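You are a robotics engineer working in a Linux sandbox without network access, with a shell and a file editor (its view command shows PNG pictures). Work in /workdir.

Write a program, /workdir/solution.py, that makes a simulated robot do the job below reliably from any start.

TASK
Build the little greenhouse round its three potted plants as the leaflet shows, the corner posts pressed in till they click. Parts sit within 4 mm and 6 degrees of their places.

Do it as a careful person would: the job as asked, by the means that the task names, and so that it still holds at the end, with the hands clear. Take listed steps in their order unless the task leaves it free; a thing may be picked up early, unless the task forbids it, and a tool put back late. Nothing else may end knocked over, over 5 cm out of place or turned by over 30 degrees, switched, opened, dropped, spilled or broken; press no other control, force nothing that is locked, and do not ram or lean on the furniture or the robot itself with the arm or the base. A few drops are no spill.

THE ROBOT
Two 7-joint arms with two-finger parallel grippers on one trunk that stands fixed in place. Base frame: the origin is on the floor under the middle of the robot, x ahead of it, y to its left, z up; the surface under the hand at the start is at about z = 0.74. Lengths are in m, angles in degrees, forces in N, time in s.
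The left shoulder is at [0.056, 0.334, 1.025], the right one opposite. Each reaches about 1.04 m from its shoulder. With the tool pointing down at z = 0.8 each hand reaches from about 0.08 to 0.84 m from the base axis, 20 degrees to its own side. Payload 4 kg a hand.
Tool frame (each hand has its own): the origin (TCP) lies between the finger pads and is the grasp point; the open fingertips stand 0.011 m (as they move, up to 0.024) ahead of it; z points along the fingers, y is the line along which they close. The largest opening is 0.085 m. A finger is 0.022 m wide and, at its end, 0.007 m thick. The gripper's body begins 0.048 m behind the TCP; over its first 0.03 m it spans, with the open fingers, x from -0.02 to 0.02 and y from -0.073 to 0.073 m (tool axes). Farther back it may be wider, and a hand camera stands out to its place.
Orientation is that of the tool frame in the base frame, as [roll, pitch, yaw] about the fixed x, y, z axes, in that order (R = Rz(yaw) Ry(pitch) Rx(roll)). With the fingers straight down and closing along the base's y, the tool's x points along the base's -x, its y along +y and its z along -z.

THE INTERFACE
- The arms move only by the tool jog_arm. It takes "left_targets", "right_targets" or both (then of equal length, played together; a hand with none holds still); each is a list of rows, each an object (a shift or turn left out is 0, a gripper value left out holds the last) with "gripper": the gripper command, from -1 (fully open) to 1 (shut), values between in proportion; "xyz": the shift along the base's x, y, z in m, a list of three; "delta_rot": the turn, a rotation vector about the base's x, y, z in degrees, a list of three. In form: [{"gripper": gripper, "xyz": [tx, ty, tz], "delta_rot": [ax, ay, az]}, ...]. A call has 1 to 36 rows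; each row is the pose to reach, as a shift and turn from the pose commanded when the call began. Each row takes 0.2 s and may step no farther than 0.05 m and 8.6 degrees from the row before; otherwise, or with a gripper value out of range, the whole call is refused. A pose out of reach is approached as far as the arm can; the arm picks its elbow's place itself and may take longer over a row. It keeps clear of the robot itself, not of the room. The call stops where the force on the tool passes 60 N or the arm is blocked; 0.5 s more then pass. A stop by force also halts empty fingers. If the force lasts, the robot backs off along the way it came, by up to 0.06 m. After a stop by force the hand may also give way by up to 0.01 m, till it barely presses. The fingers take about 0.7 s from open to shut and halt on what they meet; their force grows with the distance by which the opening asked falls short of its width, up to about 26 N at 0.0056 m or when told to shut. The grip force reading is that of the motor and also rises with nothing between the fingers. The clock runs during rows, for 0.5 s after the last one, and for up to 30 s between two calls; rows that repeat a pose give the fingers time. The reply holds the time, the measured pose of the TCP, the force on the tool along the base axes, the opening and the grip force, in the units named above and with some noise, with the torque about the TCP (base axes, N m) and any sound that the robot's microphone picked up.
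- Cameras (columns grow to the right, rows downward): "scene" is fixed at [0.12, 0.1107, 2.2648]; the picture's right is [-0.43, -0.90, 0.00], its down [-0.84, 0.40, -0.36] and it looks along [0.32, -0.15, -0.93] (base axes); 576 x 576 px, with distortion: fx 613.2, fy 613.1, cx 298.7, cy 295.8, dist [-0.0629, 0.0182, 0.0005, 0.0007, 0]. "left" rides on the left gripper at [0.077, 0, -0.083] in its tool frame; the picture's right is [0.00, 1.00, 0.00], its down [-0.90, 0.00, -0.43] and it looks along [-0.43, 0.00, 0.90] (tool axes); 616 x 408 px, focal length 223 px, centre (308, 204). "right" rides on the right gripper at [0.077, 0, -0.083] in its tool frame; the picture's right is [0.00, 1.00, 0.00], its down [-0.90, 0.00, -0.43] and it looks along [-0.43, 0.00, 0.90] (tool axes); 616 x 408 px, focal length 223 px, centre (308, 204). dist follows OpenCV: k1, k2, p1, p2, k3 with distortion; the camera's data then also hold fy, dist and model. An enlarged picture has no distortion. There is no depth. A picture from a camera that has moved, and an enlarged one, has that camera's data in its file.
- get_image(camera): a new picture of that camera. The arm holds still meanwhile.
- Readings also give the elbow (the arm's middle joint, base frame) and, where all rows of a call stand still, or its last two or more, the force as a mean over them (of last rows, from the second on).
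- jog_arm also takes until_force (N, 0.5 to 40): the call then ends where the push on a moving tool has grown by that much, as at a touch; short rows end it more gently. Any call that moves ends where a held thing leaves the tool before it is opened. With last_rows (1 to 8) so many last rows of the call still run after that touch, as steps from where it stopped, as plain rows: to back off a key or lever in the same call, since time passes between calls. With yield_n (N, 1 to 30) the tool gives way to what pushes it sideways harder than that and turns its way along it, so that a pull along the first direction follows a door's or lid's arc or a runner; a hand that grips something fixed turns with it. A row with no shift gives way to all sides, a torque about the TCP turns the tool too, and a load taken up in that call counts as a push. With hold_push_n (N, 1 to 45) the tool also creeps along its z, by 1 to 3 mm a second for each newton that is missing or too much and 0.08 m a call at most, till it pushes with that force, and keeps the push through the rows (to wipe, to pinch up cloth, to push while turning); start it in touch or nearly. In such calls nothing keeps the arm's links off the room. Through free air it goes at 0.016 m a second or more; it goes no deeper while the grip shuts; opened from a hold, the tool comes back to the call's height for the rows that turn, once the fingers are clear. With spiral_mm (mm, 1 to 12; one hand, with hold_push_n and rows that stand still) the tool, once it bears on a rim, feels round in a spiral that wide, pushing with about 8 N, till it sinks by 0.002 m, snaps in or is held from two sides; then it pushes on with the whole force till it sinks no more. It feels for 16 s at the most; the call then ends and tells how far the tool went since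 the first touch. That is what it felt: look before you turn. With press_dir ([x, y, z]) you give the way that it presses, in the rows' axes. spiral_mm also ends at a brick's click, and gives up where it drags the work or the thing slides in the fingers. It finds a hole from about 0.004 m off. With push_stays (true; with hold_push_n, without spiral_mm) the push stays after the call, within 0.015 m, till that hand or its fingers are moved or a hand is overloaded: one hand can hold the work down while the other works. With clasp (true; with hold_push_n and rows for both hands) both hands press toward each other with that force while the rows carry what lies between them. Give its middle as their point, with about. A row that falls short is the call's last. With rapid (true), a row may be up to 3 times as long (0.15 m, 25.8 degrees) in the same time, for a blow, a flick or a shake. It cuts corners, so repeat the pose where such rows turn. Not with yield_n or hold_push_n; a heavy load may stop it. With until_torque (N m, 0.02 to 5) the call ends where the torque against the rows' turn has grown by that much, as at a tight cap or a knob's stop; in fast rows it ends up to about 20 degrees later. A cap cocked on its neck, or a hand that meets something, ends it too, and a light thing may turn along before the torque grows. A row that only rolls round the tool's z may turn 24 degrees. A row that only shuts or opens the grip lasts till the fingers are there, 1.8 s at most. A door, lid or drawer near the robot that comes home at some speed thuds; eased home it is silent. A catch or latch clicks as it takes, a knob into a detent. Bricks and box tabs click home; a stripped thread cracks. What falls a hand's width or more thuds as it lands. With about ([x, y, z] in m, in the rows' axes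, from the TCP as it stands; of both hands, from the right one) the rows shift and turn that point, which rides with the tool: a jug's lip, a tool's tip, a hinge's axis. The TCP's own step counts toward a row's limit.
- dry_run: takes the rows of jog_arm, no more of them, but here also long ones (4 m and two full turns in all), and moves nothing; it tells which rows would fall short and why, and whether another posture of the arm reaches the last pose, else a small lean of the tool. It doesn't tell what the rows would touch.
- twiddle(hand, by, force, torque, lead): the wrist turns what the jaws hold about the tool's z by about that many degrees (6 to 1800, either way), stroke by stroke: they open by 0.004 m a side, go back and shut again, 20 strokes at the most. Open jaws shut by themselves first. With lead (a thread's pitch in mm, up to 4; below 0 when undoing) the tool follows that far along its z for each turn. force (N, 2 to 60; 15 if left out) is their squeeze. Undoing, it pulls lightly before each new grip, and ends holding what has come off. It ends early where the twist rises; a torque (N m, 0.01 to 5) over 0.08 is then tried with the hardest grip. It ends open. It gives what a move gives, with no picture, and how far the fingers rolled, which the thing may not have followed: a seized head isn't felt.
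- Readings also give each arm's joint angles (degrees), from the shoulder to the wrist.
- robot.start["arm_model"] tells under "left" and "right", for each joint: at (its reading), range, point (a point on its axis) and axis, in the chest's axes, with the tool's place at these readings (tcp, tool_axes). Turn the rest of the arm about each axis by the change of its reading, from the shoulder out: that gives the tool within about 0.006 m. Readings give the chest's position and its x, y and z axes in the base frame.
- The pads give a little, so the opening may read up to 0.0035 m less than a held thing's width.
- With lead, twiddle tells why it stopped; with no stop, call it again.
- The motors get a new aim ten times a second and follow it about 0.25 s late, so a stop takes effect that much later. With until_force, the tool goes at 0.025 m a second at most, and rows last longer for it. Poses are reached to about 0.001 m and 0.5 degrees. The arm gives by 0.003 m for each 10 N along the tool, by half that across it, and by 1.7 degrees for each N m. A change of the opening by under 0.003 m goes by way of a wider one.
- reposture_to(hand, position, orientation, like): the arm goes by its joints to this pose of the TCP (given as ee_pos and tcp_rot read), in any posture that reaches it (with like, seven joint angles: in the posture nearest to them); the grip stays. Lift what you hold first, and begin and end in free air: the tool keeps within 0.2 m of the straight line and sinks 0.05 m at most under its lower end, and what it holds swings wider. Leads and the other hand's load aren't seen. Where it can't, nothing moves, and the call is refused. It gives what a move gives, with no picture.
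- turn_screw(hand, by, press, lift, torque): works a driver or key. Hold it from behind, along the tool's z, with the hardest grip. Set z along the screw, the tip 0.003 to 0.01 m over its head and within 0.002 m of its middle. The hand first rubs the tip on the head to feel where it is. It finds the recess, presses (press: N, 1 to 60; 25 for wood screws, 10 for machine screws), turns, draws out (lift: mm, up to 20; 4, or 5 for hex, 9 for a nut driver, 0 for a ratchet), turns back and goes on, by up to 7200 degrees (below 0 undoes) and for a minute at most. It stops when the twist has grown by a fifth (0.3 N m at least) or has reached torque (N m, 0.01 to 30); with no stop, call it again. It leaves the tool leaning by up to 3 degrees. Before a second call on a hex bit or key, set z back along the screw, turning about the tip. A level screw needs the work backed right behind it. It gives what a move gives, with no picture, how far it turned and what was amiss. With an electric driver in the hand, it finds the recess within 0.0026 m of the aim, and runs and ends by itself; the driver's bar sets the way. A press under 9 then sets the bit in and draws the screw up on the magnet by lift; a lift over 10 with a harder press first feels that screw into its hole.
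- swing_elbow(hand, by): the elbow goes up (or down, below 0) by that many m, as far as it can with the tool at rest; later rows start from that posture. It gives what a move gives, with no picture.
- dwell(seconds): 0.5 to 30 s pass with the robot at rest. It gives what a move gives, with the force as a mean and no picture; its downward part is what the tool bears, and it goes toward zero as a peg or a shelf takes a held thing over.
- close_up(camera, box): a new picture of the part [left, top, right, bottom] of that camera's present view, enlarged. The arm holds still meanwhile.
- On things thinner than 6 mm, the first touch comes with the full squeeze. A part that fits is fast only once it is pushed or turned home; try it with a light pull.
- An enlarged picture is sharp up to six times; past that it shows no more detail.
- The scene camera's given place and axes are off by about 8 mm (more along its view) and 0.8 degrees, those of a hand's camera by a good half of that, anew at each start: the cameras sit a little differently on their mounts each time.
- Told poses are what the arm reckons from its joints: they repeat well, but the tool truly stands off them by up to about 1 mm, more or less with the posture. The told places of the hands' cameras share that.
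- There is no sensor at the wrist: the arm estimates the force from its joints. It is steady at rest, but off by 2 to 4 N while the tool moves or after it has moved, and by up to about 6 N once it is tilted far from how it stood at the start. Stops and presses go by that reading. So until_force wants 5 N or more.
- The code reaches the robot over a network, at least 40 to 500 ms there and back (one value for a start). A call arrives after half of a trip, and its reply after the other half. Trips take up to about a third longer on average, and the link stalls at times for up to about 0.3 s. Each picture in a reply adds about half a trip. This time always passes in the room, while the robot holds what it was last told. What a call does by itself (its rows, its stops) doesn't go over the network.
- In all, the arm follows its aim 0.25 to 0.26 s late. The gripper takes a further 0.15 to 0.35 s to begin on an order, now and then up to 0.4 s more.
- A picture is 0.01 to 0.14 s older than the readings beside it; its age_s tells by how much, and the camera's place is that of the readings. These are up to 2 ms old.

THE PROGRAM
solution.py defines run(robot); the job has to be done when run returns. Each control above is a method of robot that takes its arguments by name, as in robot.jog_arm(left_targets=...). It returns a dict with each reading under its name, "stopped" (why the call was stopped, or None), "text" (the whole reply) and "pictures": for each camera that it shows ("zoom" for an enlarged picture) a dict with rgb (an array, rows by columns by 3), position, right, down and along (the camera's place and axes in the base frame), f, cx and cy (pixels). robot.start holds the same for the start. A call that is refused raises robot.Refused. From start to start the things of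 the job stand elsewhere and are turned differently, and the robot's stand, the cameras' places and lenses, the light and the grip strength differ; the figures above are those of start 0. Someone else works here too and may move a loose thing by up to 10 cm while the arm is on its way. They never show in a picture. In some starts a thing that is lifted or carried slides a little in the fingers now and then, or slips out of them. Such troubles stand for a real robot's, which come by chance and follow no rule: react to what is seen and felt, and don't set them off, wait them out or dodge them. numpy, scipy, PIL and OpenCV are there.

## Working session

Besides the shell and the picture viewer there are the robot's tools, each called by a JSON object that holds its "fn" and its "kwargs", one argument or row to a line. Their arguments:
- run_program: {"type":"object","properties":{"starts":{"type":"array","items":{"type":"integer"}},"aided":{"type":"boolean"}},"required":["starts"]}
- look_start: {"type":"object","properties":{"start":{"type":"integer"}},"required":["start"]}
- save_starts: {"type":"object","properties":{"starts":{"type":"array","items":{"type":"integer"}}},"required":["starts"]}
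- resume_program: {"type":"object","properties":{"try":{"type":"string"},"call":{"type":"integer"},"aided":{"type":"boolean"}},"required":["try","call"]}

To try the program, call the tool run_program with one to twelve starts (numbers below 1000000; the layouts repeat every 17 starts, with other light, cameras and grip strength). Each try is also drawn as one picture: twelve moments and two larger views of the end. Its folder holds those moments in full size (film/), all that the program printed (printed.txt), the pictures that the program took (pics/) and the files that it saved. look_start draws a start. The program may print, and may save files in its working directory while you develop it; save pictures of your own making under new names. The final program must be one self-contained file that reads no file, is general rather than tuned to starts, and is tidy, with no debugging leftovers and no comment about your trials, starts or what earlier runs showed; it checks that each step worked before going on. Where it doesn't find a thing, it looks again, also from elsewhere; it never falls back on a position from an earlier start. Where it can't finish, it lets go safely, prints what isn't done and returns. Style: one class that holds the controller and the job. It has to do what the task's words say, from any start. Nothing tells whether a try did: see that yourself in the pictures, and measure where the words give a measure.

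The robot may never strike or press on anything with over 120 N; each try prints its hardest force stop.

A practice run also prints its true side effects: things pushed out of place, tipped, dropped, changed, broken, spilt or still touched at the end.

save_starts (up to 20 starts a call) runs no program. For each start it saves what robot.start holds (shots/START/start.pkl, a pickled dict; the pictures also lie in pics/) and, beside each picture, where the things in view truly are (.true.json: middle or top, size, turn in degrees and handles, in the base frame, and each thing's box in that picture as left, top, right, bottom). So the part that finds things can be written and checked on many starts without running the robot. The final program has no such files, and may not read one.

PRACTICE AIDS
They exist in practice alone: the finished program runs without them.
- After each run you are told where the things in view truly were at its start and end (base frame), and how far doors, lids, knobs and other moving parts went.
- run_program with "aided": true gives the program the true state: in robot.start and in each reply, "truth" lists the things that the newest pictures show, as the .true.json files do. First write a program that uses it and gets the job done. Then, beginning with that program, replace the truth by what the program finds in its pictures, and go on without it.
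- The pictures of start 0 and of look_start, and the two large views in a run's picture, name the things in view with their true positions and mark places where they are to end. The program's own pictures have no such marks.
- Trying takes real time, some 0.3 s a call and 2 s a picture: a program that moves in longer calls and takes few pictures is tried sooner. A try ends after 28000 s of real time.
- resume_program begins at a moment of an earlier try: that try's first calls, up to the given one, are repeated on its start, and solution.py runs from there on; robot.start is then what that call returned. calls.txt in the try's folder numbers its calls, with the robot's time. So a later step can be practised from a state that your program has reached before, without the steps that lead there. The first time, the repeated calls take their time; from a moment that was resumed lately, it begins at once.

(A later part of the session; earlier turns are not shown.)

{"fn": "run_program", "kwargs": {
  "starts": [42,43,51,52,53,55,61,62,63,64,66,67],
  "aided": true
}}

```text
start 42: the program ran to its end; ended at 795 s after 507 calls; force stops 0; side effects: none; picture: runs/013_start42/film.png
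truly, at the start (base frame, m): potted ruby houseleek middle [0.502, -0.345, 0.782], turned -66.0 degrees; potted white ghost plant middle [0.506, -0.027, 0.774], turned 95.0 degrees; potted golden sedum middle [0.526, -0.233, 0.783], turned -5.0 degrees; long wall pane middle [0.679, 0.28, 0.795], turned -90.0 degrees; long wall pane middle [0.729, 0.28, 0.795], turned -90.0 degrees; short wall pane middle [0.629, 0.35, 0.795], turned -90.0 degrees; short wall pane middle [0.629, 0.21, 0.795], turned -90.0 degrees; roof frame middle [0.735, -0.305, 0.771], turned -90.0 degrees; roof pane middle [0.545, 0.23, 0.765], turned 88.0 degrees; roof pane middle [0.61, -0.305, 0.766], turned -90.0 degrees; ridge cap middle [0.468, 0.259, 0.754], turned -95.0 degrees; corner post middle [0.783, 0.37, 0.809], turned -90.0 degrees; corner post middle [0.783, 0.31, 0.809], turned -90.0 degrees; corner post middle [0.783, 0.25, 0.809], turned -90.0 degrees; corner post middle [0.783, 0.19, 0.809], turned -90.0 degrees; greenhouse roof board middle [0.645, -0.305, 0.748], turned -90.0 degrees
truly, at the end (base frame, m): potted ruby houseleek middle [0.676, 0.045, 0.795], turned -6.0 degrees; potted white ghost plant middle [0.675, -0.015, 0.796], turned 35.0 degrees; potted golden sedum middle [0.675, -0.075, 0.796], turned -34.0 degrees; long wall pane middle [0.73, -0.016, 0.808], turned -90.0 degrees; long wall pane middle [0.62, -0.016, 0.808], turned -90.0 degrees; short wall pane middle [0.676, 0.084, 0.808], turned 0.0 degrees; short wall pane middle [0.675, -0.116, 0.808], turned -180.0 degrees; roof frame middle [0.675, -0.014, 0.879], turned -90.0 degrees; roof pane middle [0.713, -0.016, 0.887], turned 90.0 degrees; roof pane middle [0.637, -0.015, 0.887], turned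 -90.0 degrees; ridge cap middle [0.676, -0.014, 0.904], turned -90.0 degrees; corner post middle [0.62, 0.085, 0.806], turned -90.0 degrees; corner post middle [0.62, -0.115, 0.806], turned -90.0 degrees; corner post middle [0.73, 0.085, 0.806], turned -90.0 degrees; corner post middle [0.73, -0.115, 0.806], turned -90.0 degrees; greenhouse roof board middle [0.645, -0.305, 0.748], turned -90.0 degrees
far right post: it did not go into its seat
The greenhouse is built.

start 43: the program ran to its end; ended at 786 s after 450 calls; force stops 0; side effects: none; picture: runs/013_start43/film.png
truly, at the start (base frame, m): potted ruby houseleek middle [0.478, -0.119, 0.773], turned -173.0 degrees; potted white ghost plant middle [0.471, -0.391, 0.783], turned 117.0 degrees; potted golden sedum middle [0.436, -0.301, 0.783], turned -2.0 degrees; long wall pane middle [0.627, 0.282, 0.795], turned -91.0 degrees; long wall pane middle [0.677, 0.281, 0.795], turned -91.0 degrees; short wall pane middle [0.579, 0.353, 0.795], turned -91.0 degrees; short wall pane middle [0.576, 0.213, 0.795], turned -91.0 degrees; roof frame middle [0.704, -0.314, 0.771], turned 94.0 degrees; roof pane middle [0.461, 0.044, 0.749], turned -72.0 degrees; roof pane middle [0.56, -0.305, 0.766], turned -90.0 degrees; ridge cap middle [0.516, 0.387, 0.759], turned 93.0 degrees; corner post middle [0.733, 0.37, 0.809], turned -91.0 degrees; corner post middle [0.732, 0.31, 0.809], turned -91.0 degrees; corner post middle [0.731, 0.25, 0.809], turned -91.0 degrees; corner post middle [0.729, 0.19, 0.809], turned -91.0 degrees; greenhouse pane board middle [0.593, 0.282, 0.755], turned -91.0 degrees
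truly, at the end (base frame, m): potted ruby houseleek middle [0.625, 0.045, 0.795], turned -173.0 degrees; potted white ghost plant middle [0.625, -0.016, 0.796], turned 117.0 degrees; potted golden sedum middle [0.625, -0.075, 0.796], turned 118.0 degrees; long wall pane middle [0.57, -0.015, 0.808], turned 90.0 degrees; long wall pane middle [0.681, -0.015, 0.808], turned 90.0 degrees; short wall pane middle [0.625, -0.115, 0.808], turned -180.0 degrees; short wall pane middle [0.626, 0.085, 0.808], turned 180.0 degrees; roof frame middle [0.626, -0.015, 0.879], turned -90.0 degrees; roof pane middle [0.588, -0.016, 0.887], turned -90.0 degrees; roof pane middle [0.664, -0.015, 0.887], turned -90.0 degrees; ridge cap middle [0.626, -0.015, 0.904], turned -90.0 degrees; corner post middle [0.57, 0.085, 0.806], turned -90.0 degrees; corner post middle [0.68, 0.085, 0.806], turned -90.0 degrees; corner post middle [0.57, -0.115, 0.806], turned -90.0 degrees; corner post middle [0.68, -0.115, 0.806], turned -90.0 degrees; greenhouse roof board middle [0.595, -0.305, 0.748], turned -90.0 degrees
The greenhouse is built.

start 51: the program ran to its end; ended at 779 s after 441 calls; force stops 0; side effects: none; picture: runs/013_start51/film.png
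truly, at the start (base frame, m): potted ruby houseleek middle [0.561, -0.459, 0.773], turned -71.0 degrees; potted white ghost plant middle [0.486, -0.224, 0.783], turned -126.0 degrees; potted golden sedum middle [0.528, -0.099, 0.774], turned -64.0 degrees; long wall pane middle [0.673, 0.286, 0.795], turned -90.0 degrees; long wall pane middle [0.723, 0.286, 0.795], turned -90.0 degrees; short wall pane middle [0.622, 0.356, 0.795], turned -90.0 degrees; short wall pane middle [0.623, 0.216, 0.795], turned -90.0 degrees; roof frame middle [0.779, -0.366, 0.771], turned -38.0 degrees; roof pane middle [0.552, 0.322, 0.766], turned -85.0 degrees; roof pane middle [0.61, -0.305, 0.766], turned -90.0 degrees; ridge cap middle [0.49, 0.053, 0.754], turned -88.0 degrees; corner post middle [0.777, 0.376, 0.809], turned -90.0 degrees; corner post middle [0.777, 0.316, 0.809], turned -90.0 degrees; corner post middle [0.777, 0.256, 0.809], turned -90.0 degrees; corner post middle [0.777, 0.196, 0.809], turned -90.0 degrees; greenhouse roof board middle [0.645, -0.305, 0.748], turned -90.0 degrees
truly, at the end (base frame, m): potted ruby houseleek middle [0.675, 0.045, 0.795], turned -72.0 degrees; potted white ghost plant middle [0.675, -0.015, 0.796], turned -36.0 degrees; potted golden sedum middle [0.675, -0.075, 0.796], turned -4.0 degrees; long wall pane middle [0.73, -0.015, 0.808], turned 90.0 degrees; long wall pane middle [0.62, -0.016, 0.808], turned -90.0 degrees; short wall pane middle [0.675, -0.116, 0.808], turned -180.0 degrees; short wall pane middle [0.676, 0.085, 0.808], turned 180.0 degrees; roof frame middle [0.675, -0.015, 0.879], turned 90.0 degrees; roof pane middle [0.713, -0.014, 0.887], turned -90.0 degrees; roof pane middle [0.636, -0.015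, 0.887], turned -90.0 degrees; ridge cap middle [0.674, -0.015, 0.904], turned -90.0 degrees; corner post middle [0.62, 0.085, 0.806], turned -90.0 degrees; corner post middle [0.73, 0.085, 0.806], turned -90.0 degrees; corner post middle [0.62, -0.115, 0.806], turned -90.0 degrees; corner post middle [0.73, -0.115, 0.806], turned -90.0 degrees; greenhouse roof board middle [0.645, -0.305, 0.748], turned -90.0 degrees
The greenhouse is built.

start 52: the program ran to its end; ended at 748 s after 445 calls; force stops 0; side effects: none; picture: runs/013_start52/film.png
truly, at the start (base frame, m): potted ruby houseleek middle [0.475, -0.277, 0.782], turned -129.0 degrees; potted white ghost plant middle [0.46, -0.128, 0.762], turned -142.0 degrees; potted golden sedum middle [0.53, -0.454, 0.774], turned -144.0 degrees; long wall pane middle [0.629, 0.28, 0.795], turned -90.0 degrees; long wall pane middle [0.679, 0.28, 0.795], turned -90.0 degrees; short wall pane middle [0.579, 0.35, 0.795], turned -90.0 degrees; short wall pane middle [0.579, 0.21, 0.795], turned -90.0 degrees; roof frame middle [0.694, -0.282, 0.771], turned 93.0 degrees; roof pane middle [0.515, 0.28, 0.766], turned -90.0 degrees; roof pane middle [0.448, -0.466, 0.756], turned 87.0 degrees; ridge cap middle [0.452, 0.28, 0.765], turned -90.0 degrees; corner post middle [0.733, 0.37, 0.809], turned -90.0 degrees; corner post middle [0.733, 0.31, 0.809], turned -90.0 degrees; corner post middle [0.733, 0.25, 0.809], turned -90.0 degrees; corner post middle [0.733, 0.19, 0.809], turned -90.0 degrees; slate base middle [0.625, -0.015, 0.756], turned -90.0 degrees
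truly, at the end (base frame, m): potted ruby houseleek middle [0.625, 0.045, 0.795], turned 170.0 degrees; potted white ghost plant middle [0.626, -0.015, 0.796], turned -104.0 degrees; potted golden sedum middle [0.625, -0.075, 0.796], turned -114.0 degrees; long wall pane middle [0.68, -0.015, 0.808], turned 90.0 degrees; long wall pane middle [0.57, -0.014, 0.808], turned 90.0 degrees; short wall pane middle [0.625, -0.116, 0.808], turned -180.0 degrees; short wall pane middle [0.626, 0.084, 0.808], turned -180.0 degrees; roof frame middle [0.625, -0.015, 0.879], turned -90.0 degrees; roof pane middle [0.587, -0.014, 0.887], turned -90.0 degrees; roof pane middle [0.663, -0.016, 0.887], turned -90.0 degrees; ridge cap middle [0.625, -0.014, 0.904], turned -90.0 degrees; corner post middle [0.57, 0.085, 0.806], turned -90.0 degrees; corner post middle [0.57, -0.115, 0.806], turned -90.0 degrees; corner post middle [0.68, 0.085, 0.806], turned -90.0 degrees; corner post middle [0.68, -0.115, 0.806], turned -90.0 degrees; greenhouse roof board middle [0.595, -0.305, 0.748], turned -90.0 degrees
The greenhouse is built.

start 53: the program ran to its end; ended at 719 s after 444 calls; force stops 0; side effects: none; picture: runs/013_start53/film.png
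truly, at the start (base frame, m): potted ruby houseleek middle [0.362, -0.147, 0.773], turned 16.0 degrees; potted white ghost plant middle [0.446, -0.096, 0.774], turned 68.0 degrees; potted golden sedum middle [0.382, -0.3, 0.783], turned 3.0 degrees; long wall pane middle [0.576, 0.295, 0.795], turned -93.0 degrees; long wall pane middle [0.626, 0.292, 0.795], turned -93.0 degrees; short wall pane middle [0.53, 0.367, 0.795], turned -93.0 degrees; short wall pane middle [0.523, 0.227, 0.795], turned -93.0 degrees; roof frame middle [0.687, -0.388, 0.77], turned -79.0 degrees; roof pane middle [0.449, 0.337, 0.764], turned 86.0 degrees; roof pane middle [0.51, -0.305, 0.766], turned -90.0 degrees; ridge cap middle [0.349, 0.127, 0.754], turned -90.0 degrees; corner post middle [0.685, 0.379, 0.809], turned -93.0 degrees; corner post middle [0.682, 0.319, 0.809], turned -93.0 degrees; corner post middle [0.679, 0.259, 0.809], turned -93.0 degrees; corner post middle [0.676, 0.199, 0.809], turned -93.0 degrees; greenhouse pane board middle [0.542, 0.296, 0.755], turned -93.0 degrees
truly, at the end (base frame, m): potted ruby houseleek middle [0.575, 0.044, 0.795], turned 16.0 degrees; potted white ghost plant middle [0.575, -0.015, 0.796], turned 128.0 degrees; potted golden sedum middle [0.575, -0.075, 0.796], turned -27.0 degrees; long wall pane middle [0.521, -0.014, 0.808], turned -90.0 degrees; long wall pane middle [0.63, -0.016, 0.808], turned 90.0 degrees; short wall pane middle [0.576, 0.085, 0.808], turned -180.0 degrees; short wall pane middle [0.576, -0.115, 0.808], turned -180.0 degrees; roof frame middle [0.575, -0.015, 0.879], turned 90.0 degrees; roof pane middle [0.613, -0.014, 0.887], turned 90.0 degrees; roof pane middle [0.537, -0.015, 0.887],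 turned -90.0 degrees; ridge cap middle [0.575, -0.015, 0.904], turned -90.0 degrees; corner post middle [0.63, -0.115, 0.806], turned -90.0 degrees; corner post middle [0.52, -0.115, 0.806], turned -90.0 degrees; corner post middle [0.63, 0.085, 0.806], turned -90.0 degrees; corner post middle [0.52, 0.085, 0.806], turned -90.0 degrees; greenhouse roof board middle [0.545, -0.305, 0.748], turned -90.0 degrees
The greenhouse is built.

start 55: the program ran to its end; ended at 757 s after 444 calls; force stops 0; side effects: none; picture: runs/013_start55/film.png
truly, at the start (base frame, m): potted ruby houseleek middle [0.443, -0.279, 0.782], turned 128.0 degrees; potted white ghost plant middle [0.474, 0.0, 0.774], turned 48.0 degrees; potted golden sedum middle [0.474, -0.094, 0.774], turned 6.0 degrees; long wall pane middle [0.629, 0.28, 0.795], turned -90.0 degrees; long wall pane middle [0.679, 0.28, 0.795], turned -90.0 degrees; short wall pane middle [0.579, 0.35, 0.795], turned -90.0 degrees; short wall pane middle [0.579, 0.21, 0.795], turned -90.0 degrees; roof frame middle [0.672, -0.366, 0.771], turned 85.0 degrees; roof pane middle [0.515, 0.28, 0.766], turned -90.0 degrees; roof pane middle [0.56, -0.305, 0.766], turned -90.0 degrees; ridge cap middle [0.452, 0.28, 0.765], turned -90.0 degrees; corner post middle [0.733, 0.37, 0.809], turned -90.0 degrees; corner post middle [0.733, 0.31, 0.809], turned -90.0 degrees; corner post middle [0.733, 0.25, 0.809], turned -90.0 degrees; corner post middle [0.733, 0.19, 0.809], turned -90.0 degrees; greenhouse roof board middle [0.595, -0.305, 0.748], turned -90.0 degrees
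truly, at the end (base frame, m): potted ruby houseleek middle [0.625, 0.045, 0.795], turned -172.0 degrees; potted white ghost plant middle [0.625, -0.015, 0.796], turned 108.0 degrees; potted golden sedum middle [0.625, -0.075, 0.796], turned -53.0 degrees; long wall pane middle [0.68, -0.015, 0.808], turned 90.0 degrees; long wall pane middle [0.57, -0.016, 0.808], turned -90.0 degrees; short wall pane middle [0.626, -0.116, 0.808], turned 180.0 degrees; short wall pane middle [0.625, 0.085, 0.808], turned 180.0 degrees; roof frame middle [0.625, -0.015, 0.879], turned 90.0 degrees; roof pane middle [0.587, -0.016, 0.887], turned -90.0 degrees; roof pane middle [0.663, -0.014, 0.887], turned -90.0 degrees; ridge cap middle [0.625, -0.014, 0.904], turned -90.0 degrees; corner post middle [0.57, -0.115, 0.806], turned -90.0 degrees; corner post middle [0.68, 0.085, 0.806], turned -90.0 degrees; corner post middle [0.57, 0.085, 0.806], turned -90.0 degrees; corner post middle [0.68, -0.115, 0.806], turned -90.0 degrees; greenhouse roof board middle [0.595, -0.305, 0.748], turned -90.0 degrees
The greenhouse is built.

start 61: the program ran to its end; ended at 885 s after 526 calls; force stops 0; side effects: none; picture: runs/013_start61/film.png
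truly, at the start (base frame, m): potted ruby houseleek middle [0.485, -0.389, 0.762], turned 167.0 degrees; potted white ghost plant middle [0.759, -0.013, 0.774], turned -166.0 degrees; potted golden sedum middle [0.659, -0.141, 0.783], turned -75.0 degrees; long wall pane middle [0.629, 0.38, 0.795], turned -90.0 degrees; long wall pane middle [0.679, 0.38, 0.795], turned -90.0 degrees; short wall pane middle [0.579, 0.45, 0.795], turned -90.0 degrees; short wall pane middle [0.579, 0.31, 0.795], turned -90.0 degrees; roof frame middle [0.752, -0.28, 0.771], turned -162.0 degrees; roof pane middle [0.515, 0.38, 0.766], turned -90.0 degrees; roof pane middle [0.499, -0.19, 0.758], turned -88.0 degrees; ridge cap middle [0.422, 0.253, 0.751], turned -77.0 degrees; corner post middle [0.733, 0.47, 0.809], turned -90.0 degrees; corner post middle [0.733, 0.41, 0.809], turned -90.0 degrees; corner post middle [0.733, 0.35, 0.809], turned -90.0 degrees; corner post middle [0.733, 0.29, 0.809], turned -90.0 degrees; greenhouse pane board middle [0.595, 0.38, 0.755], turned -90.0 degrees
truly, at the end (base frame, m): potted ruby houseleek middle [0.625, 0.145, 0.795], turned -147.0 degrees; potted white ghost plant middle [0.625, 0.085, 0.796], turned 135.0 degrees; potted golden sedum middle [0.625, 0.026, 0.796], turned -18.0 degrees; long wall pane middle [0.629, 0.38, 0.795], turned -90.0 degrees; long wall pane middle [0.679, 0.38, 0.795], turned -90.0 degrees; short wall pane middle [0.533, 0.628, 0.741], turned 95.0 degrees; short wall pane middle [0.625, -0.016, 0.808], turned -180.0 degrees; roof frame middle [0.752, -0.28, 0.771], turned -162.0 degrees; roof pane middle [0.515, 0.38, 0.766], turned -90.0 degrees; roof pane middle [0.499, -0.19, 0.758], turned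 -88.0 degrees; ridge cap middle [0.422, 0.253, 0.751], turned -77.0 degrees; corner post middle [0.57, -0.015, 0.806], turned -90.0 degrees; corner post middle [0.57, 0.185, 0.806], turned -90.0 degrees; corner post middle [0.68, 0.185, 0.806], turned -90.0 degrees; corner post middle [0.68, -0.015, 0.806], turned -90.0 degrees; greenhouse roof board middle [0.622, -0.204, 0.748], turned -89.0 degrees
right wall pane: it slipped out of the fingers
right wall pane: it slipped out of the fingers
left wall pane: it was not found
left wall pane: it was not found
left wall pane: it is not where it was expected
left wall pane: it is not where it was expected
left wall pane: it was not found
left wall pane: it is not where it was expected
Not done: left wall pane, far wall pane, near wall pane, roof frame, far roof pane, near roof pane, ridge cap

start 62: the program ran to its end; ended at 863 s after 506 calls; force stops 0; side effects: none; picture: runs/013_start62/film.png
truly, at the start (base frame, m): potted ruby houseleek middle [0.431, -0.379, 0.762], turned -4.0 degrees; potted white ghost plant middle [0.429, 0.024, 0.774], turned -146.0 degrees; potted golden sedum middle [0.385, -0.234, 0.783], turned 43.0 degrees; long wall pane middle [0.579, 0.38, 0.795], turned -90.0 degrees; long wall pane middle [0.629, 0.38, 0.795], turned -90.0 degrees; short wall pane middle [0.529, 0.45, 0.795], turned -90.0 degrees; short wall pane middle [0.529, 0.31, 0.795], turned -90.0 degrees; roof frame middle [0.626, -0.263, 0.771], turned 97.0 degrees; roof pane middle [0.465, 0.38, 0.766], turned -90.0 degrees; roof pane middle [0.51, -0.205, 0.766], turned -90.0 degrees; ridge cap middle [0.402, 0.38, 0.765], turned -90.0 degrees; corner post middle [0.683, 0.47,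 0.809], turned -90.0 degrees; corner post middle [0.683, 0.41, 0.809], turned -90.0 degrees; corner post middle [0.683, 0.35, 0.809], turned -90.0 degrees; corner post middle [0.683, 0.29, 0.809], turned -90.0 degrees; greenhouse pane board middle [0.545, 0.38, 0.755], turned -90.0 degrees
truly, at the end (base frame, m): potted ruby houseleek middle [0.576, 0.145, 0.795], turned 100.0 degrees; potted white ghost plant middle [0.575, 0.085, 0.796], turned -87.0 degrees; potted golden sedum middle [0.575, 0.025, 0.796], turned 162.0 degrees; long wall pane middle [0.52, 0.086, 0.808], turned -90.0 degrees; long wall pane middle [0.63, 0.085, 0.808], turned -90.0 degrees; short wall pane middle [0.576, 0.185, 0.808], turned -1.0 degrees; short wall pane middle [0.575, -0.016, 0.808], turned 180.0 degrees; roof frame middle [0.575, 0.085, 0.879], turned -90.0 degrees; roof pane middle [0.613, 0.083, 0.887], turned -90.0 degrees; roof pane middle [0.537, 0.085, 0.887], turned -90.0 degrees; ridge cap middle [0.575, 0.085, 0.904], turned 90.0 degrees; corner post middle [0.52, -0.015, 0.806], turned -91.0 degrees; corner post middle [0.63, -0.015, 0.806], turned -90.0 degrees; corner post middle [0.63, 0.185, 0.806], turned -90.0 degrees; corner post middle [0.52, 0.185, 0.806], turned -90.0 degrees; greenhouse roof board middle [0.545, -0.205, 0.748], turned -90.0 degrees
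potted ruby houseleek: it is not where it was expected
The greenhouse is built.

start 63: the program ran to its end; ended at 773 s after 456 calls; force stops 0; side effects: none; picture: runs/013_start63/film.png
truly, at the start (base frame, m): potted ruby houseleek middle [0.46, -0.173, 0.773], turned 148.0 degrees; potted white ghost plant middle [0.52, -0.302, 0.783], turned 54.0 degrees; potted golden sedum middle [0.576, -0.489, 0.762], turned 173.0 degrees; long wall pane middle [0.679, 0.28, 0.795], turned -90.0 degrees; long wall pane middle [0.729, 0.28, 0.795], turned -90.0 degrees; short wall pane middle [0.629, 0.35, 0.795], turned -90.0 degrees; short wall pane middle [0.629, 0.21, 0.795], turned -90.0 degrees; roof frame middle [0.747, -0.362, 0.771], turned 98.0 degrees; roof pane middle [0.565, 0.28, 0.766], turned -90.0 degrees; roof pane middle [0.61, -0.305, 0.766], turned -90.0 degrees; ridge cap middle [0.464, 0.348, 0.754], turned -88.0 degrees; corner post middle [0.783, 0.37, 0.809], turned -90.0 degrees; corner post middle [0.783, 0.31, 0.809], turned -90.0 degrees; corner post middle [0.783, 0.25, 0.809], turned -90.0 degrees; corner post middle [0.783, 0.19, 0.809], turned -90.0 degrees; greenhouse roof board middle [0.645, -0.305, 0.748], turned -90.0 degrees
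truly, at the end (base frame, m): potted ruby houseleek middle [0.675, 0.045, 0.795], turned 148.0 degrees; potted white ghost plant middle [0.676, -0.015, 0.796], turned 144.0 degrees; potted golden sedum middle [0.676, -0.076, 0.796], turned -18.0 degrees; long wall pane middle [0.73, -0.014, 0.808], turned -90.0 degrees; long wall pane middle [0.62, -0.015, 0.808], turned -90.0 degrees; short wall pane middle [0.675, 0.085, 0.808], turned -180.0 degrees; short wall pane middle [0.674, -0.116, 0.808], turned 0.0 degrees; roof frame middle [0.675, -0.014, 0.879], turned -90.0 degrees; roof pane middle [0.713, -0.013, 0.887], turned -90.0 degrees; roof pane middle [0.637, -0.014, 0.887], turned -90.0 degrees; ridge cap middle [0.675, -0.014, 0.904], turned -90.0 degrees; corner post middle [0.62, 0.085, 0.806], turned -90.0 degrees; corner post middle [0.62, -0.115, 0.806], turned -90.0 degrees; corner post middle [0.73, 0.085, 0.806], turned -90.0 degrees; corner post middle [0.73, -0.115, 0.806], turned -90.0 degrees; greenhouse roof board middle [0.645, -0.305, 0.748], turned -90.0 degrees
The greenhouse is built.

start 64: the program ran to its end; ended at 787 s after 456 calls; force stops 0; side effects: none; picture: runs/013_start64/film.png
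truly, at the start (base frame, m): potted ruby houseleek middle [0.395, -0.374, 0.782], turned 140.0 degrees; potted white ghost plant middle [0.425, -0.068, 0.774], turned -116.0 degrees; potted golden sedum middle [0.492, -0.408, 0.774], turned -2.0 degrees; long wall pane middle [0.579, 0.33, 0.795], turned -90.0 degrees; long wall pane middle [0.629, 0.33, 0.795], turned -90.0 degrees; short wall pane middle [0.529, 0.4, 0.795], turned -90.0 degrees; short wall pane middle [0.529, 0.26, 0.795], turned -90.0 degrees; roof frame middle [0.635, -0.255, 0.771], turned -90.0 degrees; roof pane middle [0.465, 0.33, 0.766], turned -90.0 degrees; roof pane middle [0.441, -0.236, 0.758], turned 175.0 degrees; ridge cap middle [0.403, 0.106, 0.754], turned -62.0 degrees; corner post middle [0.683, 0.42, 0.809], turned -90.0 degrees; corner post middle [0.683, 0.36, 0.809], turned -90.0 degrees; corner post middle [0.683, 0.3, 0.809], turned -90.0 degrees; corner post middle [0.683, 0.24, 0.809], turned -90.0 degrees; greenhouse pane board middle [0.545, 0.33, 0.755], turned -90.0 degrees
truly, at the end (base frame, m): potted ruby houseleek middle [0.575, 0.095, 0.795], turned -126.0 degrees; potted white ghost plant middle [0.574, 0.035, 0.796], turned -176.0 degrees; potted golden sedum middle [0.575, -0.025, 0.796], turned -2.0 degrees; long wall pane middle [0.521, 0.034, 0.808], turned 90.0 degrees; long wall pane middle [0.63, 0.034, 0.808], turned 90.0 degrees; short wall pane middle [0.575, -0.065, 0.808], turned 0.0 degrees; short wall pane middle [0.575, 0.135, 0.808], turned 180.0 degrees; roof frame middle [0.575, 0.035, 0.879], turned 90.0 degrees; roof pane middle [0.536, 0.035, 0.887], turned -90.0 degrees; roof pane middle [0.613, 0.037, 0.887], turned -90.0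 degrees; ridge cap middle [0.574, 0.035, 0.904], turned 90.0 degrees; corner post middle [0.63, 0.135, 0.806], turned -90.0 degrees; corner post middle [0.63, -0.065, 0.806], turned -89.0 degrees; corner post middle [0.52, -0.065, 0.806], turned -90.0 degrees; corner post middle [0.52, 0.135, 0.806], turned -89.0 degrees; greenhouse roof board middle [0.545, -0.255, 0.748], turned -90.0 degrees
The greenhouse is built.

start 66: the program ran to its end; ended at 748 s after 480 calls; force stops 0; side effects: none; picture: runs/013_start66/film.png
truly, at the start (base frame, m): potted ruby houseleek middle [0.524, -0.389, 0.773], turned 114.0 degrees; potted white ghost plant middle [0.464, 0.127, 0.774], turned 85.0 degrees; potted golden sedum middle [0.541, -0.289, 0.783], turned -114.0 degrees; long wall pane middle [0.679, 0.38, 0.795], turned -90.0 degrees; long wall pane middle [0.729, 0.38, 0.795], turned -90.0 degrees; short wall pane middle [0.629, 0.45, 0.795], turned -90.0 degrees; short wall pane middle [0.629, 0.31, 0.795], turned -90.0 degrees; roof frame middle [0.735, -0.205, 0.771], turned -90.0 degrees; roof pane middle [0.565, 0.38, 0.766], turned -90.0 degrees; roof pane middle [0.619, -0.278, 0.766], turned 93.0 degrees; ridge cap middle [0.502, 0.38, 0.765], turned -90.0 degrees; corner post middle [0.783, 0.47, 0.809], turned -90.0 degrees; corner post middle [0.783, 0.41, 0.809], turned -90.0 degrees; corner post middle [0.783, 0.35, 0.809], turned -90.0 degrees; corner post middle [0.783, 0.29, 0.809], turned -90.0 degrees; greenhouse roof board middle [0.645, -0.205, 0.748], turned -90.0 degrees
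truly, at the end (base frame, m): potted ruby houseleek middle [0.675, 0.145, 0.795], turned -162.0 degrees; potted white ghost plant middle [0.675, 0.084, 0.796], turned 115.0 degrees; potted golden sedum middle [0.674, 0.025, 0.796], turned -29.0 degrees; long wall pane middle [0.73, 0.084, 0.808], turned 90.0 degrees; long wall pane middle [0.62, 0.086, 0.808], turned -90.0 degrees; short wall pane middle [0.675, -0.016, 0.808], turned -180.0 degrees; short wall pane middle [0.676, 0.185, 0.808], turned -180.0 degrees; roof frame middle [0.674, 0.084, 0.879], turned -90.0 degrees; roof pane middle [0.713, 0.083, 0.887], turned -90.0 degrees; roof pane middle [0.636, 0.085, 0.887], turned 90.0 degrees; ridge cap middle [0.675, 0.084, 0.904], turned 90.0 degrees; corner post middle [0.62, 0.185, 0.806], turned -90.0 degrees; corner post middle [0.62, -0.015, 0.806], turned -90.0 degrees; corner post middle [0.73, -0.015, 0.806], turned -90.0 degrees; corner post middle [0.73, 0.185, 0.806], turned -90.0 degrees; greenhouse roof board middle [0.645, -0.205, 0.748], turned -90.0 degrees
potted golden sedum: the fingers met something on their way to it
The greenhouse is built.

start 67: the program ran to its end; ended at 734 s after 452 calls; force stops 0; side effects: none; picture: runs/013_start67/film.png
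truly, at the start (base frame, m): potted ruby houseleek middle [0.539, -0.323, 0.782], turned -170.0 degrees; potted white ghost plant middle [0.509, 0.076, 0.774], turned 127.0 degrees; potted golden sedum middle [0.493, 0.0, 0.774], turned -98.0 degrees; long wall pane middle [0.679, 0.38, 0.795], turned -90.0 degrees; long wall pane middle [0.729, 0.38, 0.795], turned -90.0 degrees; short wall pane middle [0.629, 0.45, 0.795], turned -90.0 degrees; short wall pane middle [0.629, 0.31, 0.795], turned -90.0 degrees; roof frame middle [0.773, -0.233, 0.771], turned -94.0 degrees; roof pane middle [0.565, 0.38, 0.766], turned -90.0 degrees; roof pane middle [0.61, -0.205, 0.766], turned -90.0 degrees; ridge cap middle [0.502, 0.38, 0.765], turned -90.0 degrees; corner post middle [0.783, 0.47, 0.809], turned -90.0 degrees; corner post middle [0.783, 0.41, 0.809], turned -90.0 degrees; corner post middle [0.783, 0.35, 0.809], turned -90.0 degrees; corner post middle [0.783, 0.29, 0.809], turned -90.0 degrees; greenhouse roof board middle [0.645, -0.205, 0.748], turned -90.0 degrees
truly, at the end (base frame, m): potted ruby houseleek middle [0.674, 0.145, 0.795], turned -80.0 degrees; potted white ghost plant middle [0.675, 0.085, 0.796], turned 37.0 degrees; potted golden sedum middle [0.675, 0.025, 0.796], turned -158.0 degrees; long wall pane middle [0.731, 0.084, 0.808], turned -90.0 degrees; long wall pane middle [0.621, 0.085, 0.808], turned 90.0 degrees; short wall pane middle [0.676, -0.015, 0.808], turned 0.0 degrees; short wall pane middle [0.676, 0.185, 0.808], turned 0.0 degrees; roof frame middle [0.676, 0.085, 0.879], turned -90.0 degrees; roof pane middle [0.714, 0.085, 0.887], turned -90.0 degrees; roof pane middle [0.638, 0.085, 0.887], turned -90.0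 degrees; ridge cap middle [0.676, 0.085, 0.904], turned 90.0 degrees; corner post middle [0.62, 0.185, 0.806], turned -90.0 degrees; corner post middle [0.73, -0.015, 0.806], turned -90.0 degrees; corner post middle [0.73, 0.185, 0.806], turned -90.0 degrees; corner post middle [0.62, -0.015, 0.806], turned -90.0 degrees; greenhouse roof board middle [0.645, -0.205, 0.748], turned -90.0 degrees
The greenhouse is built.
```

```bash
cd /workdir; python3 rep.py '013*' | cut -c1-180
```

```text
== 013_start42 real time 1257
#137 t=220 far right post: left cost 5.1 lean 37 yaw 0>0 from [783.4 190. 766. ]
 take #145 n1 q 0.44 step [-0.1 -0. -0.1 -0.1 0. 0.5] err [-0.3 -0.5 0.2] yaw 0.6 tilt 0.2/0
 rest [-1.1 -0.6 11.5] F [-0.3, 1.2, 2.0] FAILED
 rest [-0.2 0.1 10.6] F [0.6, 0.5, 1.0] FAILED
 rest [-0.1 0.3 10.4] F [0.4, 1.2, 1.2] FAILED
#170 t=266 SETBACK it did not go into its seat
   repostures 2
== 013_start43 real time 1229
#174 t=303 near right post: left cost 0.2 lean 12 yaw -2>-0 from [730.5 249.5 765.3]
 take #181 n1 q 0.48 step [ 0.4 0.2 -0.4 0. 0.2 -0. ] err [-0. -0.5 1.7] yaw -0.4 tilt 0.1/0
#271 t=470 far wall pane: left cost 1.7 lean 22 yaw 89>-90 from [678.2 280.3 748.5]
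 aim #285 n2 q 0.77 step [ 3.4 -0.1 -3.8 0. -2.3 -0.2] err [-0.5 -1. -0.2] yaw -0.2 tilt 2.6/2 qs [38, 38, 39, 34, 27, 25, 22]
#384 t=665 near roof pane: right cost 6.0 lean 30 yaw 30>27 from [ 560.3 -305.2 756.2]
 aim #400 n1 q 0.97 step [-1.1 1.5 -2.9 2. 1.3 -3.3] err [-0.4 0.3 -0.4] yaw 0.2 tilt 22.2/22 qs [44, 44, 42, 35, 27, 24, 40]
   repostures 4
== 013_start51 real time 1232
#248 t=433 left wall pane: left cost 1.6 lean 12 yaw 90>-0 from [623.6 214.7 748.4]
 take #255 n1 q 0.45 step [-0.1 0.3 -0.1 0.1 -0.1 -0.3] err [ 0. -0.8 -0.7] yaw -0.4 tilt 1.0/1
#380 t=664 near roof pane: right cost 3.8 lean 45 yaw 5>-0 from [552.1 321.5 755.2]
 aim #393 n1 q 0.98 step [-0.7 0.1 -1.2 -0.7 3.4 -0.2] err [-0.2 -0.4 -1.2] yaw 0.3 tilt 24.8/24 qs [48, 47, 47, 28, 24, 24, 48]
   repostures 2
== 013_start52 real time 1194
#158 t=268 far left post: left cost 0.2 lean 12 yaw -1>-0 from [731.7 247.9 763.6]
 take #161 n1 q 0.86 step [ 1. 1. 3.1 -0. -0.1 0.6] err [ 0. -1.1 1.9] yaw -0.2 tilt 0.3/0
#304 t=511 near wall pane: left cost 0.9 lean 12 yaw 90>-90 from [679.2 278.1 747.1]
 aim #319 n2 q 0.94 step [ 0.7 0.2 2.1 0.1 -0.4 -0. ] err [-0.3 -2.5 0.5] yaw -0.1 tilt 0.5/1 qs [46, 45, 36, 34, 34, 32, 45]
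   repostures 3
== 013_start53 real time 1154
#411 t=660 ridge cap: right cost 1.4 lean 12 yaw 90>90 from [349.4 126.9 751.1]
 aim #428 n2 q 0.84 step [-1.1 -0.2 3.2 0.1 -0.2 0.1] err [-0. -0.1 -0. ] yaw 0.1 tilt 0.6/0 qs [40, 40, 40, 13, 13, 13, 40]
   repostures 4
== 013_start55 real time 1181
#196 t=333 near left post: left cost 0.2 lean 12 yaw -0>-0 from [732.7 249. 764.3]
 take #203 n1 q 0.47 step [ 0.4 0.6 -0.4 0.1 0.1 -0.3] err [ 0.2 -0.6 0.4] yaw -0.4 tilt 0.1/0
   repostures 4
== 013_start61 real time 1342
#67 t=110 potted ruby houseleek: right cost 7.5 lean 90 yaw -88>-43 from [ 484. -356. 755.7] STAGE
#129 t=250 potted golden sedum: right cost 0.3 lean 12 yaw -0>60 from [ 659. -139.6 747. ]
 aim #143 n1 q 0.94 step [ 1.1 0.1 -14.3 -0.2 -1.4 0. ] err [ 0.1 -0.7 -1.5] yaw 0.0 tilt 1.1/1 qs [36, 44, 47, 48, 48, 47, 18]
#174 t=328 far left post: left cost 0.2 lean 12 yaw -0>0 from [731.9 350.8 764.5]
 rest [0.9 0.4 4. ] F [0.2, -0.4, 3.3] heard: snap
#234 t=422 right wall pane: left cost 1.6 lean 12 yaw -90>0 from [579.6 450.6 748. ]
 #247 t=446.5 jog_arm ['heard: thud', 'stopped in row 8 (left hand): the held thing left the tool; the commanded pose is now the measured one']
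#247 t=446 SETBACK it slipped out of the fingers
#279 t=484 right wall pane: left cost 1.5 lean 12 yaw -76>0 from [439.6 217.2 747. ]
 take #282 n1 q 0.92 step [ 0.9 -8. -0.1 1.5 0.3 0. ] err [-146.3 -95.4 -1.2] yaw 13.3 tilt 0.9/1
 take #286 n1 q 0.95 step [-0.1 1. 0. -0.7 -0.1 0.2] err [-144.8 -94.9 -1.2] yaw 13.4 tilt 1.6/1
 take #286 n2 q 0.67 step [ 0.2 -1. -0.1 0.6 0.1 -0.3] err [-146.2 -95.5 -1.3] yaw 13.2 tilt 1.0/1
 aim #294 n2 q 0.95 step [0. 0. 0. 0. 0. 0.] err [ 46.3 -325.2 143.5] yaw -89.6 tilt 0.2/1 qs [8, 20, 34, 28, 22, 35, 34]
#296 t=530 SETBACK it slipped out of the fingers
#328 t=568 right wall pane: left cost 3.0 lean 22 yaw 90>0 from [578.6 310. 747.9]
#359 t=641 SETBACK it was not found
#390 t=678 SETBACK it was not found
#420 t=720 left wall pane: left cost 1.5 lean 12 yaw -84>0 from [488.9 582. 750. ]
 take #425 n1 q 0.32 step [0. 0. 0. 0. 0. 0.] err [-44.1 -44.9 55.5] yaw 0.7 tilt 1.4/90
#425 t=744 SETBACK it is not where it was expected
#456 t=778 left wall pane: left cost 1.5 lean 12 yaw -85>0 from [484.3 581.9 749.8]
 take #459 n1 q 0.30 step [0. 0. 0. 0. 0. 0.] err [-50.1 -45. 55.2] yaw -0.3 tilt 2.2/90
#459 t=792 SETBACK it is not where it was expected
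#490 t=826 SETBACK it was not found
#520 t=865 left wall pane: left cost 2.9 lean 0 yaw -84>0 from [489.1 581.5 749.8]
 take #523 n1 q 0.31 step [0. 0. 0. 0. 0. 0.] err [-43.9 -45.5 55.3] yaw 0.7 tilt 1.3/90
#523 t=878 SETBACK it is not where it was expected
   repostures 6
== 013_start62 real time 1359
#67 t=106 potted ruby houseleek: right cost 7.6 lean 90 yaw -97>-52 from [ 434. -346.4 756.3] STAGE
#82 t=167 potted ruby houseleek: right cost 3.9 lean 37 yaw -52>-0 from [408. 157.5 784.6]
 take #85 n1 q 0.22 step [0. 0. 0. 0. 0. 0.] err [-6.5 9.3 27.9] yaw 0.0 tilt 81.1/80
#85 t=171 SETBACK it is not where it was expected
#189 t=346 far right post: left cost 0.2 lean 12 yaw -0>-0 from [683.9 409.1 764.1]
 take #196 n1 q 0.48 step [-0.2 0.8 -0.4 0. 0.2 0.1] err [1. 0. 1.2] yaw -0.2 tilt 0.1/0
#230 t=415 near right post: left cost 0.2 lean 12 yaw 2>-0 from [683.7 469.9 765. ]
 aim #243 n1 q 0.89 step [ 1.1 -0.3 -9.4 -0.1 -2. -0.1] err [-0.5 -0.6 -1.5] yaw 0.6 tilt 1.9/1 qs [16, 25, 25, 26, 15, 14, 15]
#299 t=532 left wall pane: left cost 1.6 lean 12 yaw -90>-0 from [531.3 450.2 747.9]
 rest [ 1.1 0.3 91.9] F [-0.5, 0.2, 1.6] FAILED
#339 t=590 far wall pane: left cost 0.9 lean 12 yaw 90>90 from [628.2 378.8 748.4]
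 take #346 n1 q 0.39 step [ 0.1 0.1 0.1 -0. -0. -0.1] err [-1.1 -0.4 -0.2] yaw -0.5 tilt 0.6/1
#367 t=635 near wall pane: left cost 0.9 lean 12 yaw 90>90 from [581.2 379.7 748.6]
 take #370 n1 q 0.69 step [-2.4 1.3 -0.6 1.1 0. -0.4] err [ 0.5 -2.7 -0.5] yaw -0.6 tilt 0.5/0
 take #374 n1 q 0.95 step [-0. -0.1 -0. -0.1 -0. 0. ] err [ 0.4 -2.7 -0.5] yaw -0.5 tilt 0.6/0
 take #374 n2 q 0.59 step [-0.2 0.1 -0.4 0.1 0.2 -0. ] err [ 0.4 -2.7 -1. ] yaw -0.6 tilt 0.5/0
   repostures 5
== 013_start63 real time 1269
#112 t=186 potted golden sedum: right cost 7.6 lean 90 yaw -99>-54 from [ 580.9 -456.4 760.3] STAGE
 take #115 n1 q 0.97 step [ 4.4 -0.2 -1.6 -0.2 -0.7 -0. ] err [-0. 0.6 -0.4] yaw 0.0 tilt 79.9/80
#292 t=513 far wall pane: left cost 7.8 lean 45 yaw -90>-90 from [679. 279.3 747.7]
 take #299 n1 q 0.95 step [ 0.7 -0.4 0.9 0.1 -0.1 0.2] err [-0.4 -2.5 0.3] yaw 0.1 tilt 1.2/1
#320 t=559 near wall pane: left cost 0.9 lean 12 yaw -90>-90 from [729.7 279.3 747.4]
 take #327 n1 q 0.95 step [ 0.5 -0.7 0.3 -0. 0.1 0.1] err [-0.3 -2.8 -1. ] yaw 0.1 tilt 1.5/1
   repostures 3
== 013_start64 real time 1281
#137 t=238 far right post: left cost 0.2 lean 12 yaw 0>0 from [682.7 360.1 764.9]
 #148 t=258.9 jog_arm ['the right upper arm leant on something, up to 5 N']
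 #149 t=263.3 jog_arm ['the right upper arm leant on something, up to 18 N']
 #150 t=264.3 jog_arm ['the right upper arm leant on something, up to 10 N']
 #152 t=266.2 jog_arm ['the right upper arm leant on something, up to 12 N']
 #153 t=267.1 jog_arm ['the right upper arm leant on something, up to 10 N']
 #155 t=268.9 jog_arm ['the right upper arm leant on something, up to 10 N']
 #156 t=269.8 jog_arm ['the right upper arm leant on something, up to 10 N']
 aim #157 n1 q 0.84 step [-1.5 0.2 -5.7 0.1 1.1 0. ] err [ 0.2 -0.1 -0.8] yaw 0.3 tilt 0.9/1 qs [18, 23, 22, 21, 18, 20, 17]
 #158 t=271.7 jog_arm ['the right upper arm leant on something, up to 11 N']
 #159 t=275.2 jog_arm ['the right upper arm leant on something, up to 15 N', 'heard: snap', "stopped in row 14 (left hand): the force on the tool changed by as much as was asked; t
 #160 t=276.8 jog_arm ['the right upper arm leant on something, up to 14 N']
 #161 t=278.7 jog_arm ['the right upper arm leant on something, up to 11 N']
#161 t=279 far left post: left cost 0.2 lean 12 yaw 1>0 from [682.4 420.1 764.7]
 #162 t=283.3 jog_arm ['the right upper arm leant on something, up to 19 N']
 #163 t=285.0 jog_arm ['the right upper arm leant on something, up to 10 N']
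 #165 t=287.1 jog_arm ['the right upper arm leant on something, up to 14 N']
 #166 t=290.5 jog_arm ['the right upper arm leant on something, up to 10 N']
 #167 t=291.4 jog_arm ['the right upper arm leant on something, up to 8 N']
 #169 t=293.0 jog_arm ['the right upper arm leant on something, up to 8 N']
 #170 t=294.5 jog_arm ['the right upper arm leant on something, up to 8 N']
 #171 t=296.5 jog_arm ['the right upper arm leant on something, up to 8 N']
 #172 t=301.3 jog_arm ['the right upper arm leant on something, up to 14 N']
 #173 t=303.0 jog_arm ['the right upper arm leant on something, up to 10 N']
 #175 t=304.8 jog_arm ['the right upper arm leant on something, up to 10 N']
 #176 t=305.8 jog_arm ['the right upper arm leant on something, up to 9 N']
 #178 t=307.4 jog_arm ['the right upper arm leant on something, up to 10 N']
 #179 t=310.7 jog_arm ['the right upper arm leant on something, up to 12 N', 'heard: snap', "stopped in row 12 (left hand): the force on the tool changed by as much as was asked; t
 #180 t=312.2 jog_arm ['the right upper arm leant on something, up to 12 N']
 #181 t=314.1 jog_arm ['the right upper arm leant on something, up to 11 N']
#181 t=314 near right post: left cost 0.2 lean 12 yaw 0>0 from [682.4 300.4 766. ]
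 #182 t=316.2 jog_arm ['the right upper arm leant on something, up to 17 N']
 #183 t=317.2 jog_arm ['the right upper arm leant on something, up to 9 N']
 #185 t=319.2 jog_arm ['the right upper arm leant on something, up to 13 N']
 #186 t=322.8 jog_arm ['the right upper arm leant on something, up to 9 N']
 #187 t=323.8 jog_arm ['the right upper arm leant on something, up to 6 N']
 #189 t=325.4 jog_arm ['the right upper arm leant on something, up to 6 N']
 #190 t=327.1 jog_arm ['the right upper arm leant on something, up to 6 N']
 #191 t=329.0 jog_arm ['the right upper arm leant on something, up to 6 N']
 #192 t=333.4 jog_arm ['the right upper arm leant on something, up to 8 N']
#201 t=346 near left post: left cost 0.2 lean 12 yaw -0>0 from [682.8 240. 764.5]
 #202 t=348.4 jog_arm ['the right upper arm leant on something, up to 5 N']
#221 t=377 right wall pane: left cost 1.6 lean 12 yaw -90>0 from [527.9 400.7 748.9]
 #222 t=381.1 jog_arm ['the right upper arm leant on something, up to 4 N']
#253 t=438 left wall pane: left cost 1.6 lean 12 yaw 90>0 from [528.7 258.9 748.3]
 aim #266 n2 q 0.66 step [ 2.5 -0.1 -3.6 -0.1 -2.1 0. ] err [ 0.6 0.5 -0.1] yaw 0.1 tilt 2.2/2 qs [34, 34, 35, 26, 23, 16, 34]
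#281 t=486 far wall pane: left cost 0.9 lean 12 yaw 90>-90 from [627.9 329.6 747.3]
 aim #295 n2 q 0.68 step [ 2.1 0.1 -6.2 0. -1.9 0.1] err [ 0.1 0.1 -0.2] yaw 0.1 tilt 2.2/2 qs [31, 31, 31, 31, 20, 15, 20]
 aim #300 n2 q 0.70 step [ 0.8 0.2 -3.6 0.1 -0.7 0.1] err [ 0.5 -0.3 -0.4] yaw 0.4 tilt 0.5/0 qs [30, 30, 30, 30, 17, 15, 28]
#345 t=596 roof frame: right cost 0.9 lean 12 yaw -90>90 from [ 634.5 -254.7 748.5]
 aim #360 n1 q 0.87 step [ 1.1 0.1 -6.1 0.2 -0.3 0.3] err [-0.2 -0.4 0.1] yaw 0.3 tilt 0.3/0 qs [46, 46, 46, 45, 46, 11, 45]
   repostures 4
== 013_start66 real time 1239
#63 t=91 potted ruby houseleek: right cost 0.8 lean 22 yaw -60>30 from [ 524.1 -389.3 739.3]
 aim #77 n1 q 0.98 step [ 1.3 -0.1 -3.4 0.1 -1.9 -0. ] err [0.2 0.1 0.9] yaw 0.0 tilt 2.3/2 qs [48, 49, 49, 48, 32, 19, 46]
#111 t=178 potted golden sedum: right cost 0.4 lean 12 yaw -30>60 from [ 540.5 -288.8 746.9]
#116 t=187 SETBACK the fingers met something on their way to it
#311 t=483 far wall pane: left cost 3.7 lean 37 yaw 90>-90 from [680.3 379.5 748.8]
 aim #325 n2 q 0.78 step [ 1.1 0.3 -10.1 0.1 -0.8 0.1] err [-0.3 0.6 -0.5] yaw 0.1 tilt 0.7/0 qs [23, 31, 33, 32, 28, 28, 21]
   repostures 3
== 013_start67 real time 1167
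#174 t=286 near right post: left cost 0.2 lean 12 yaw 1>0 from [784.5 290. 770.7]
 take #177 n1 q 0.83 step [-1.1 -0.9 -3.3 0.3 2.1 -0.8] err [ 0.4 -0.9 2.5] yaw 0.2 tilt 0.2/0
   repostures 4
```

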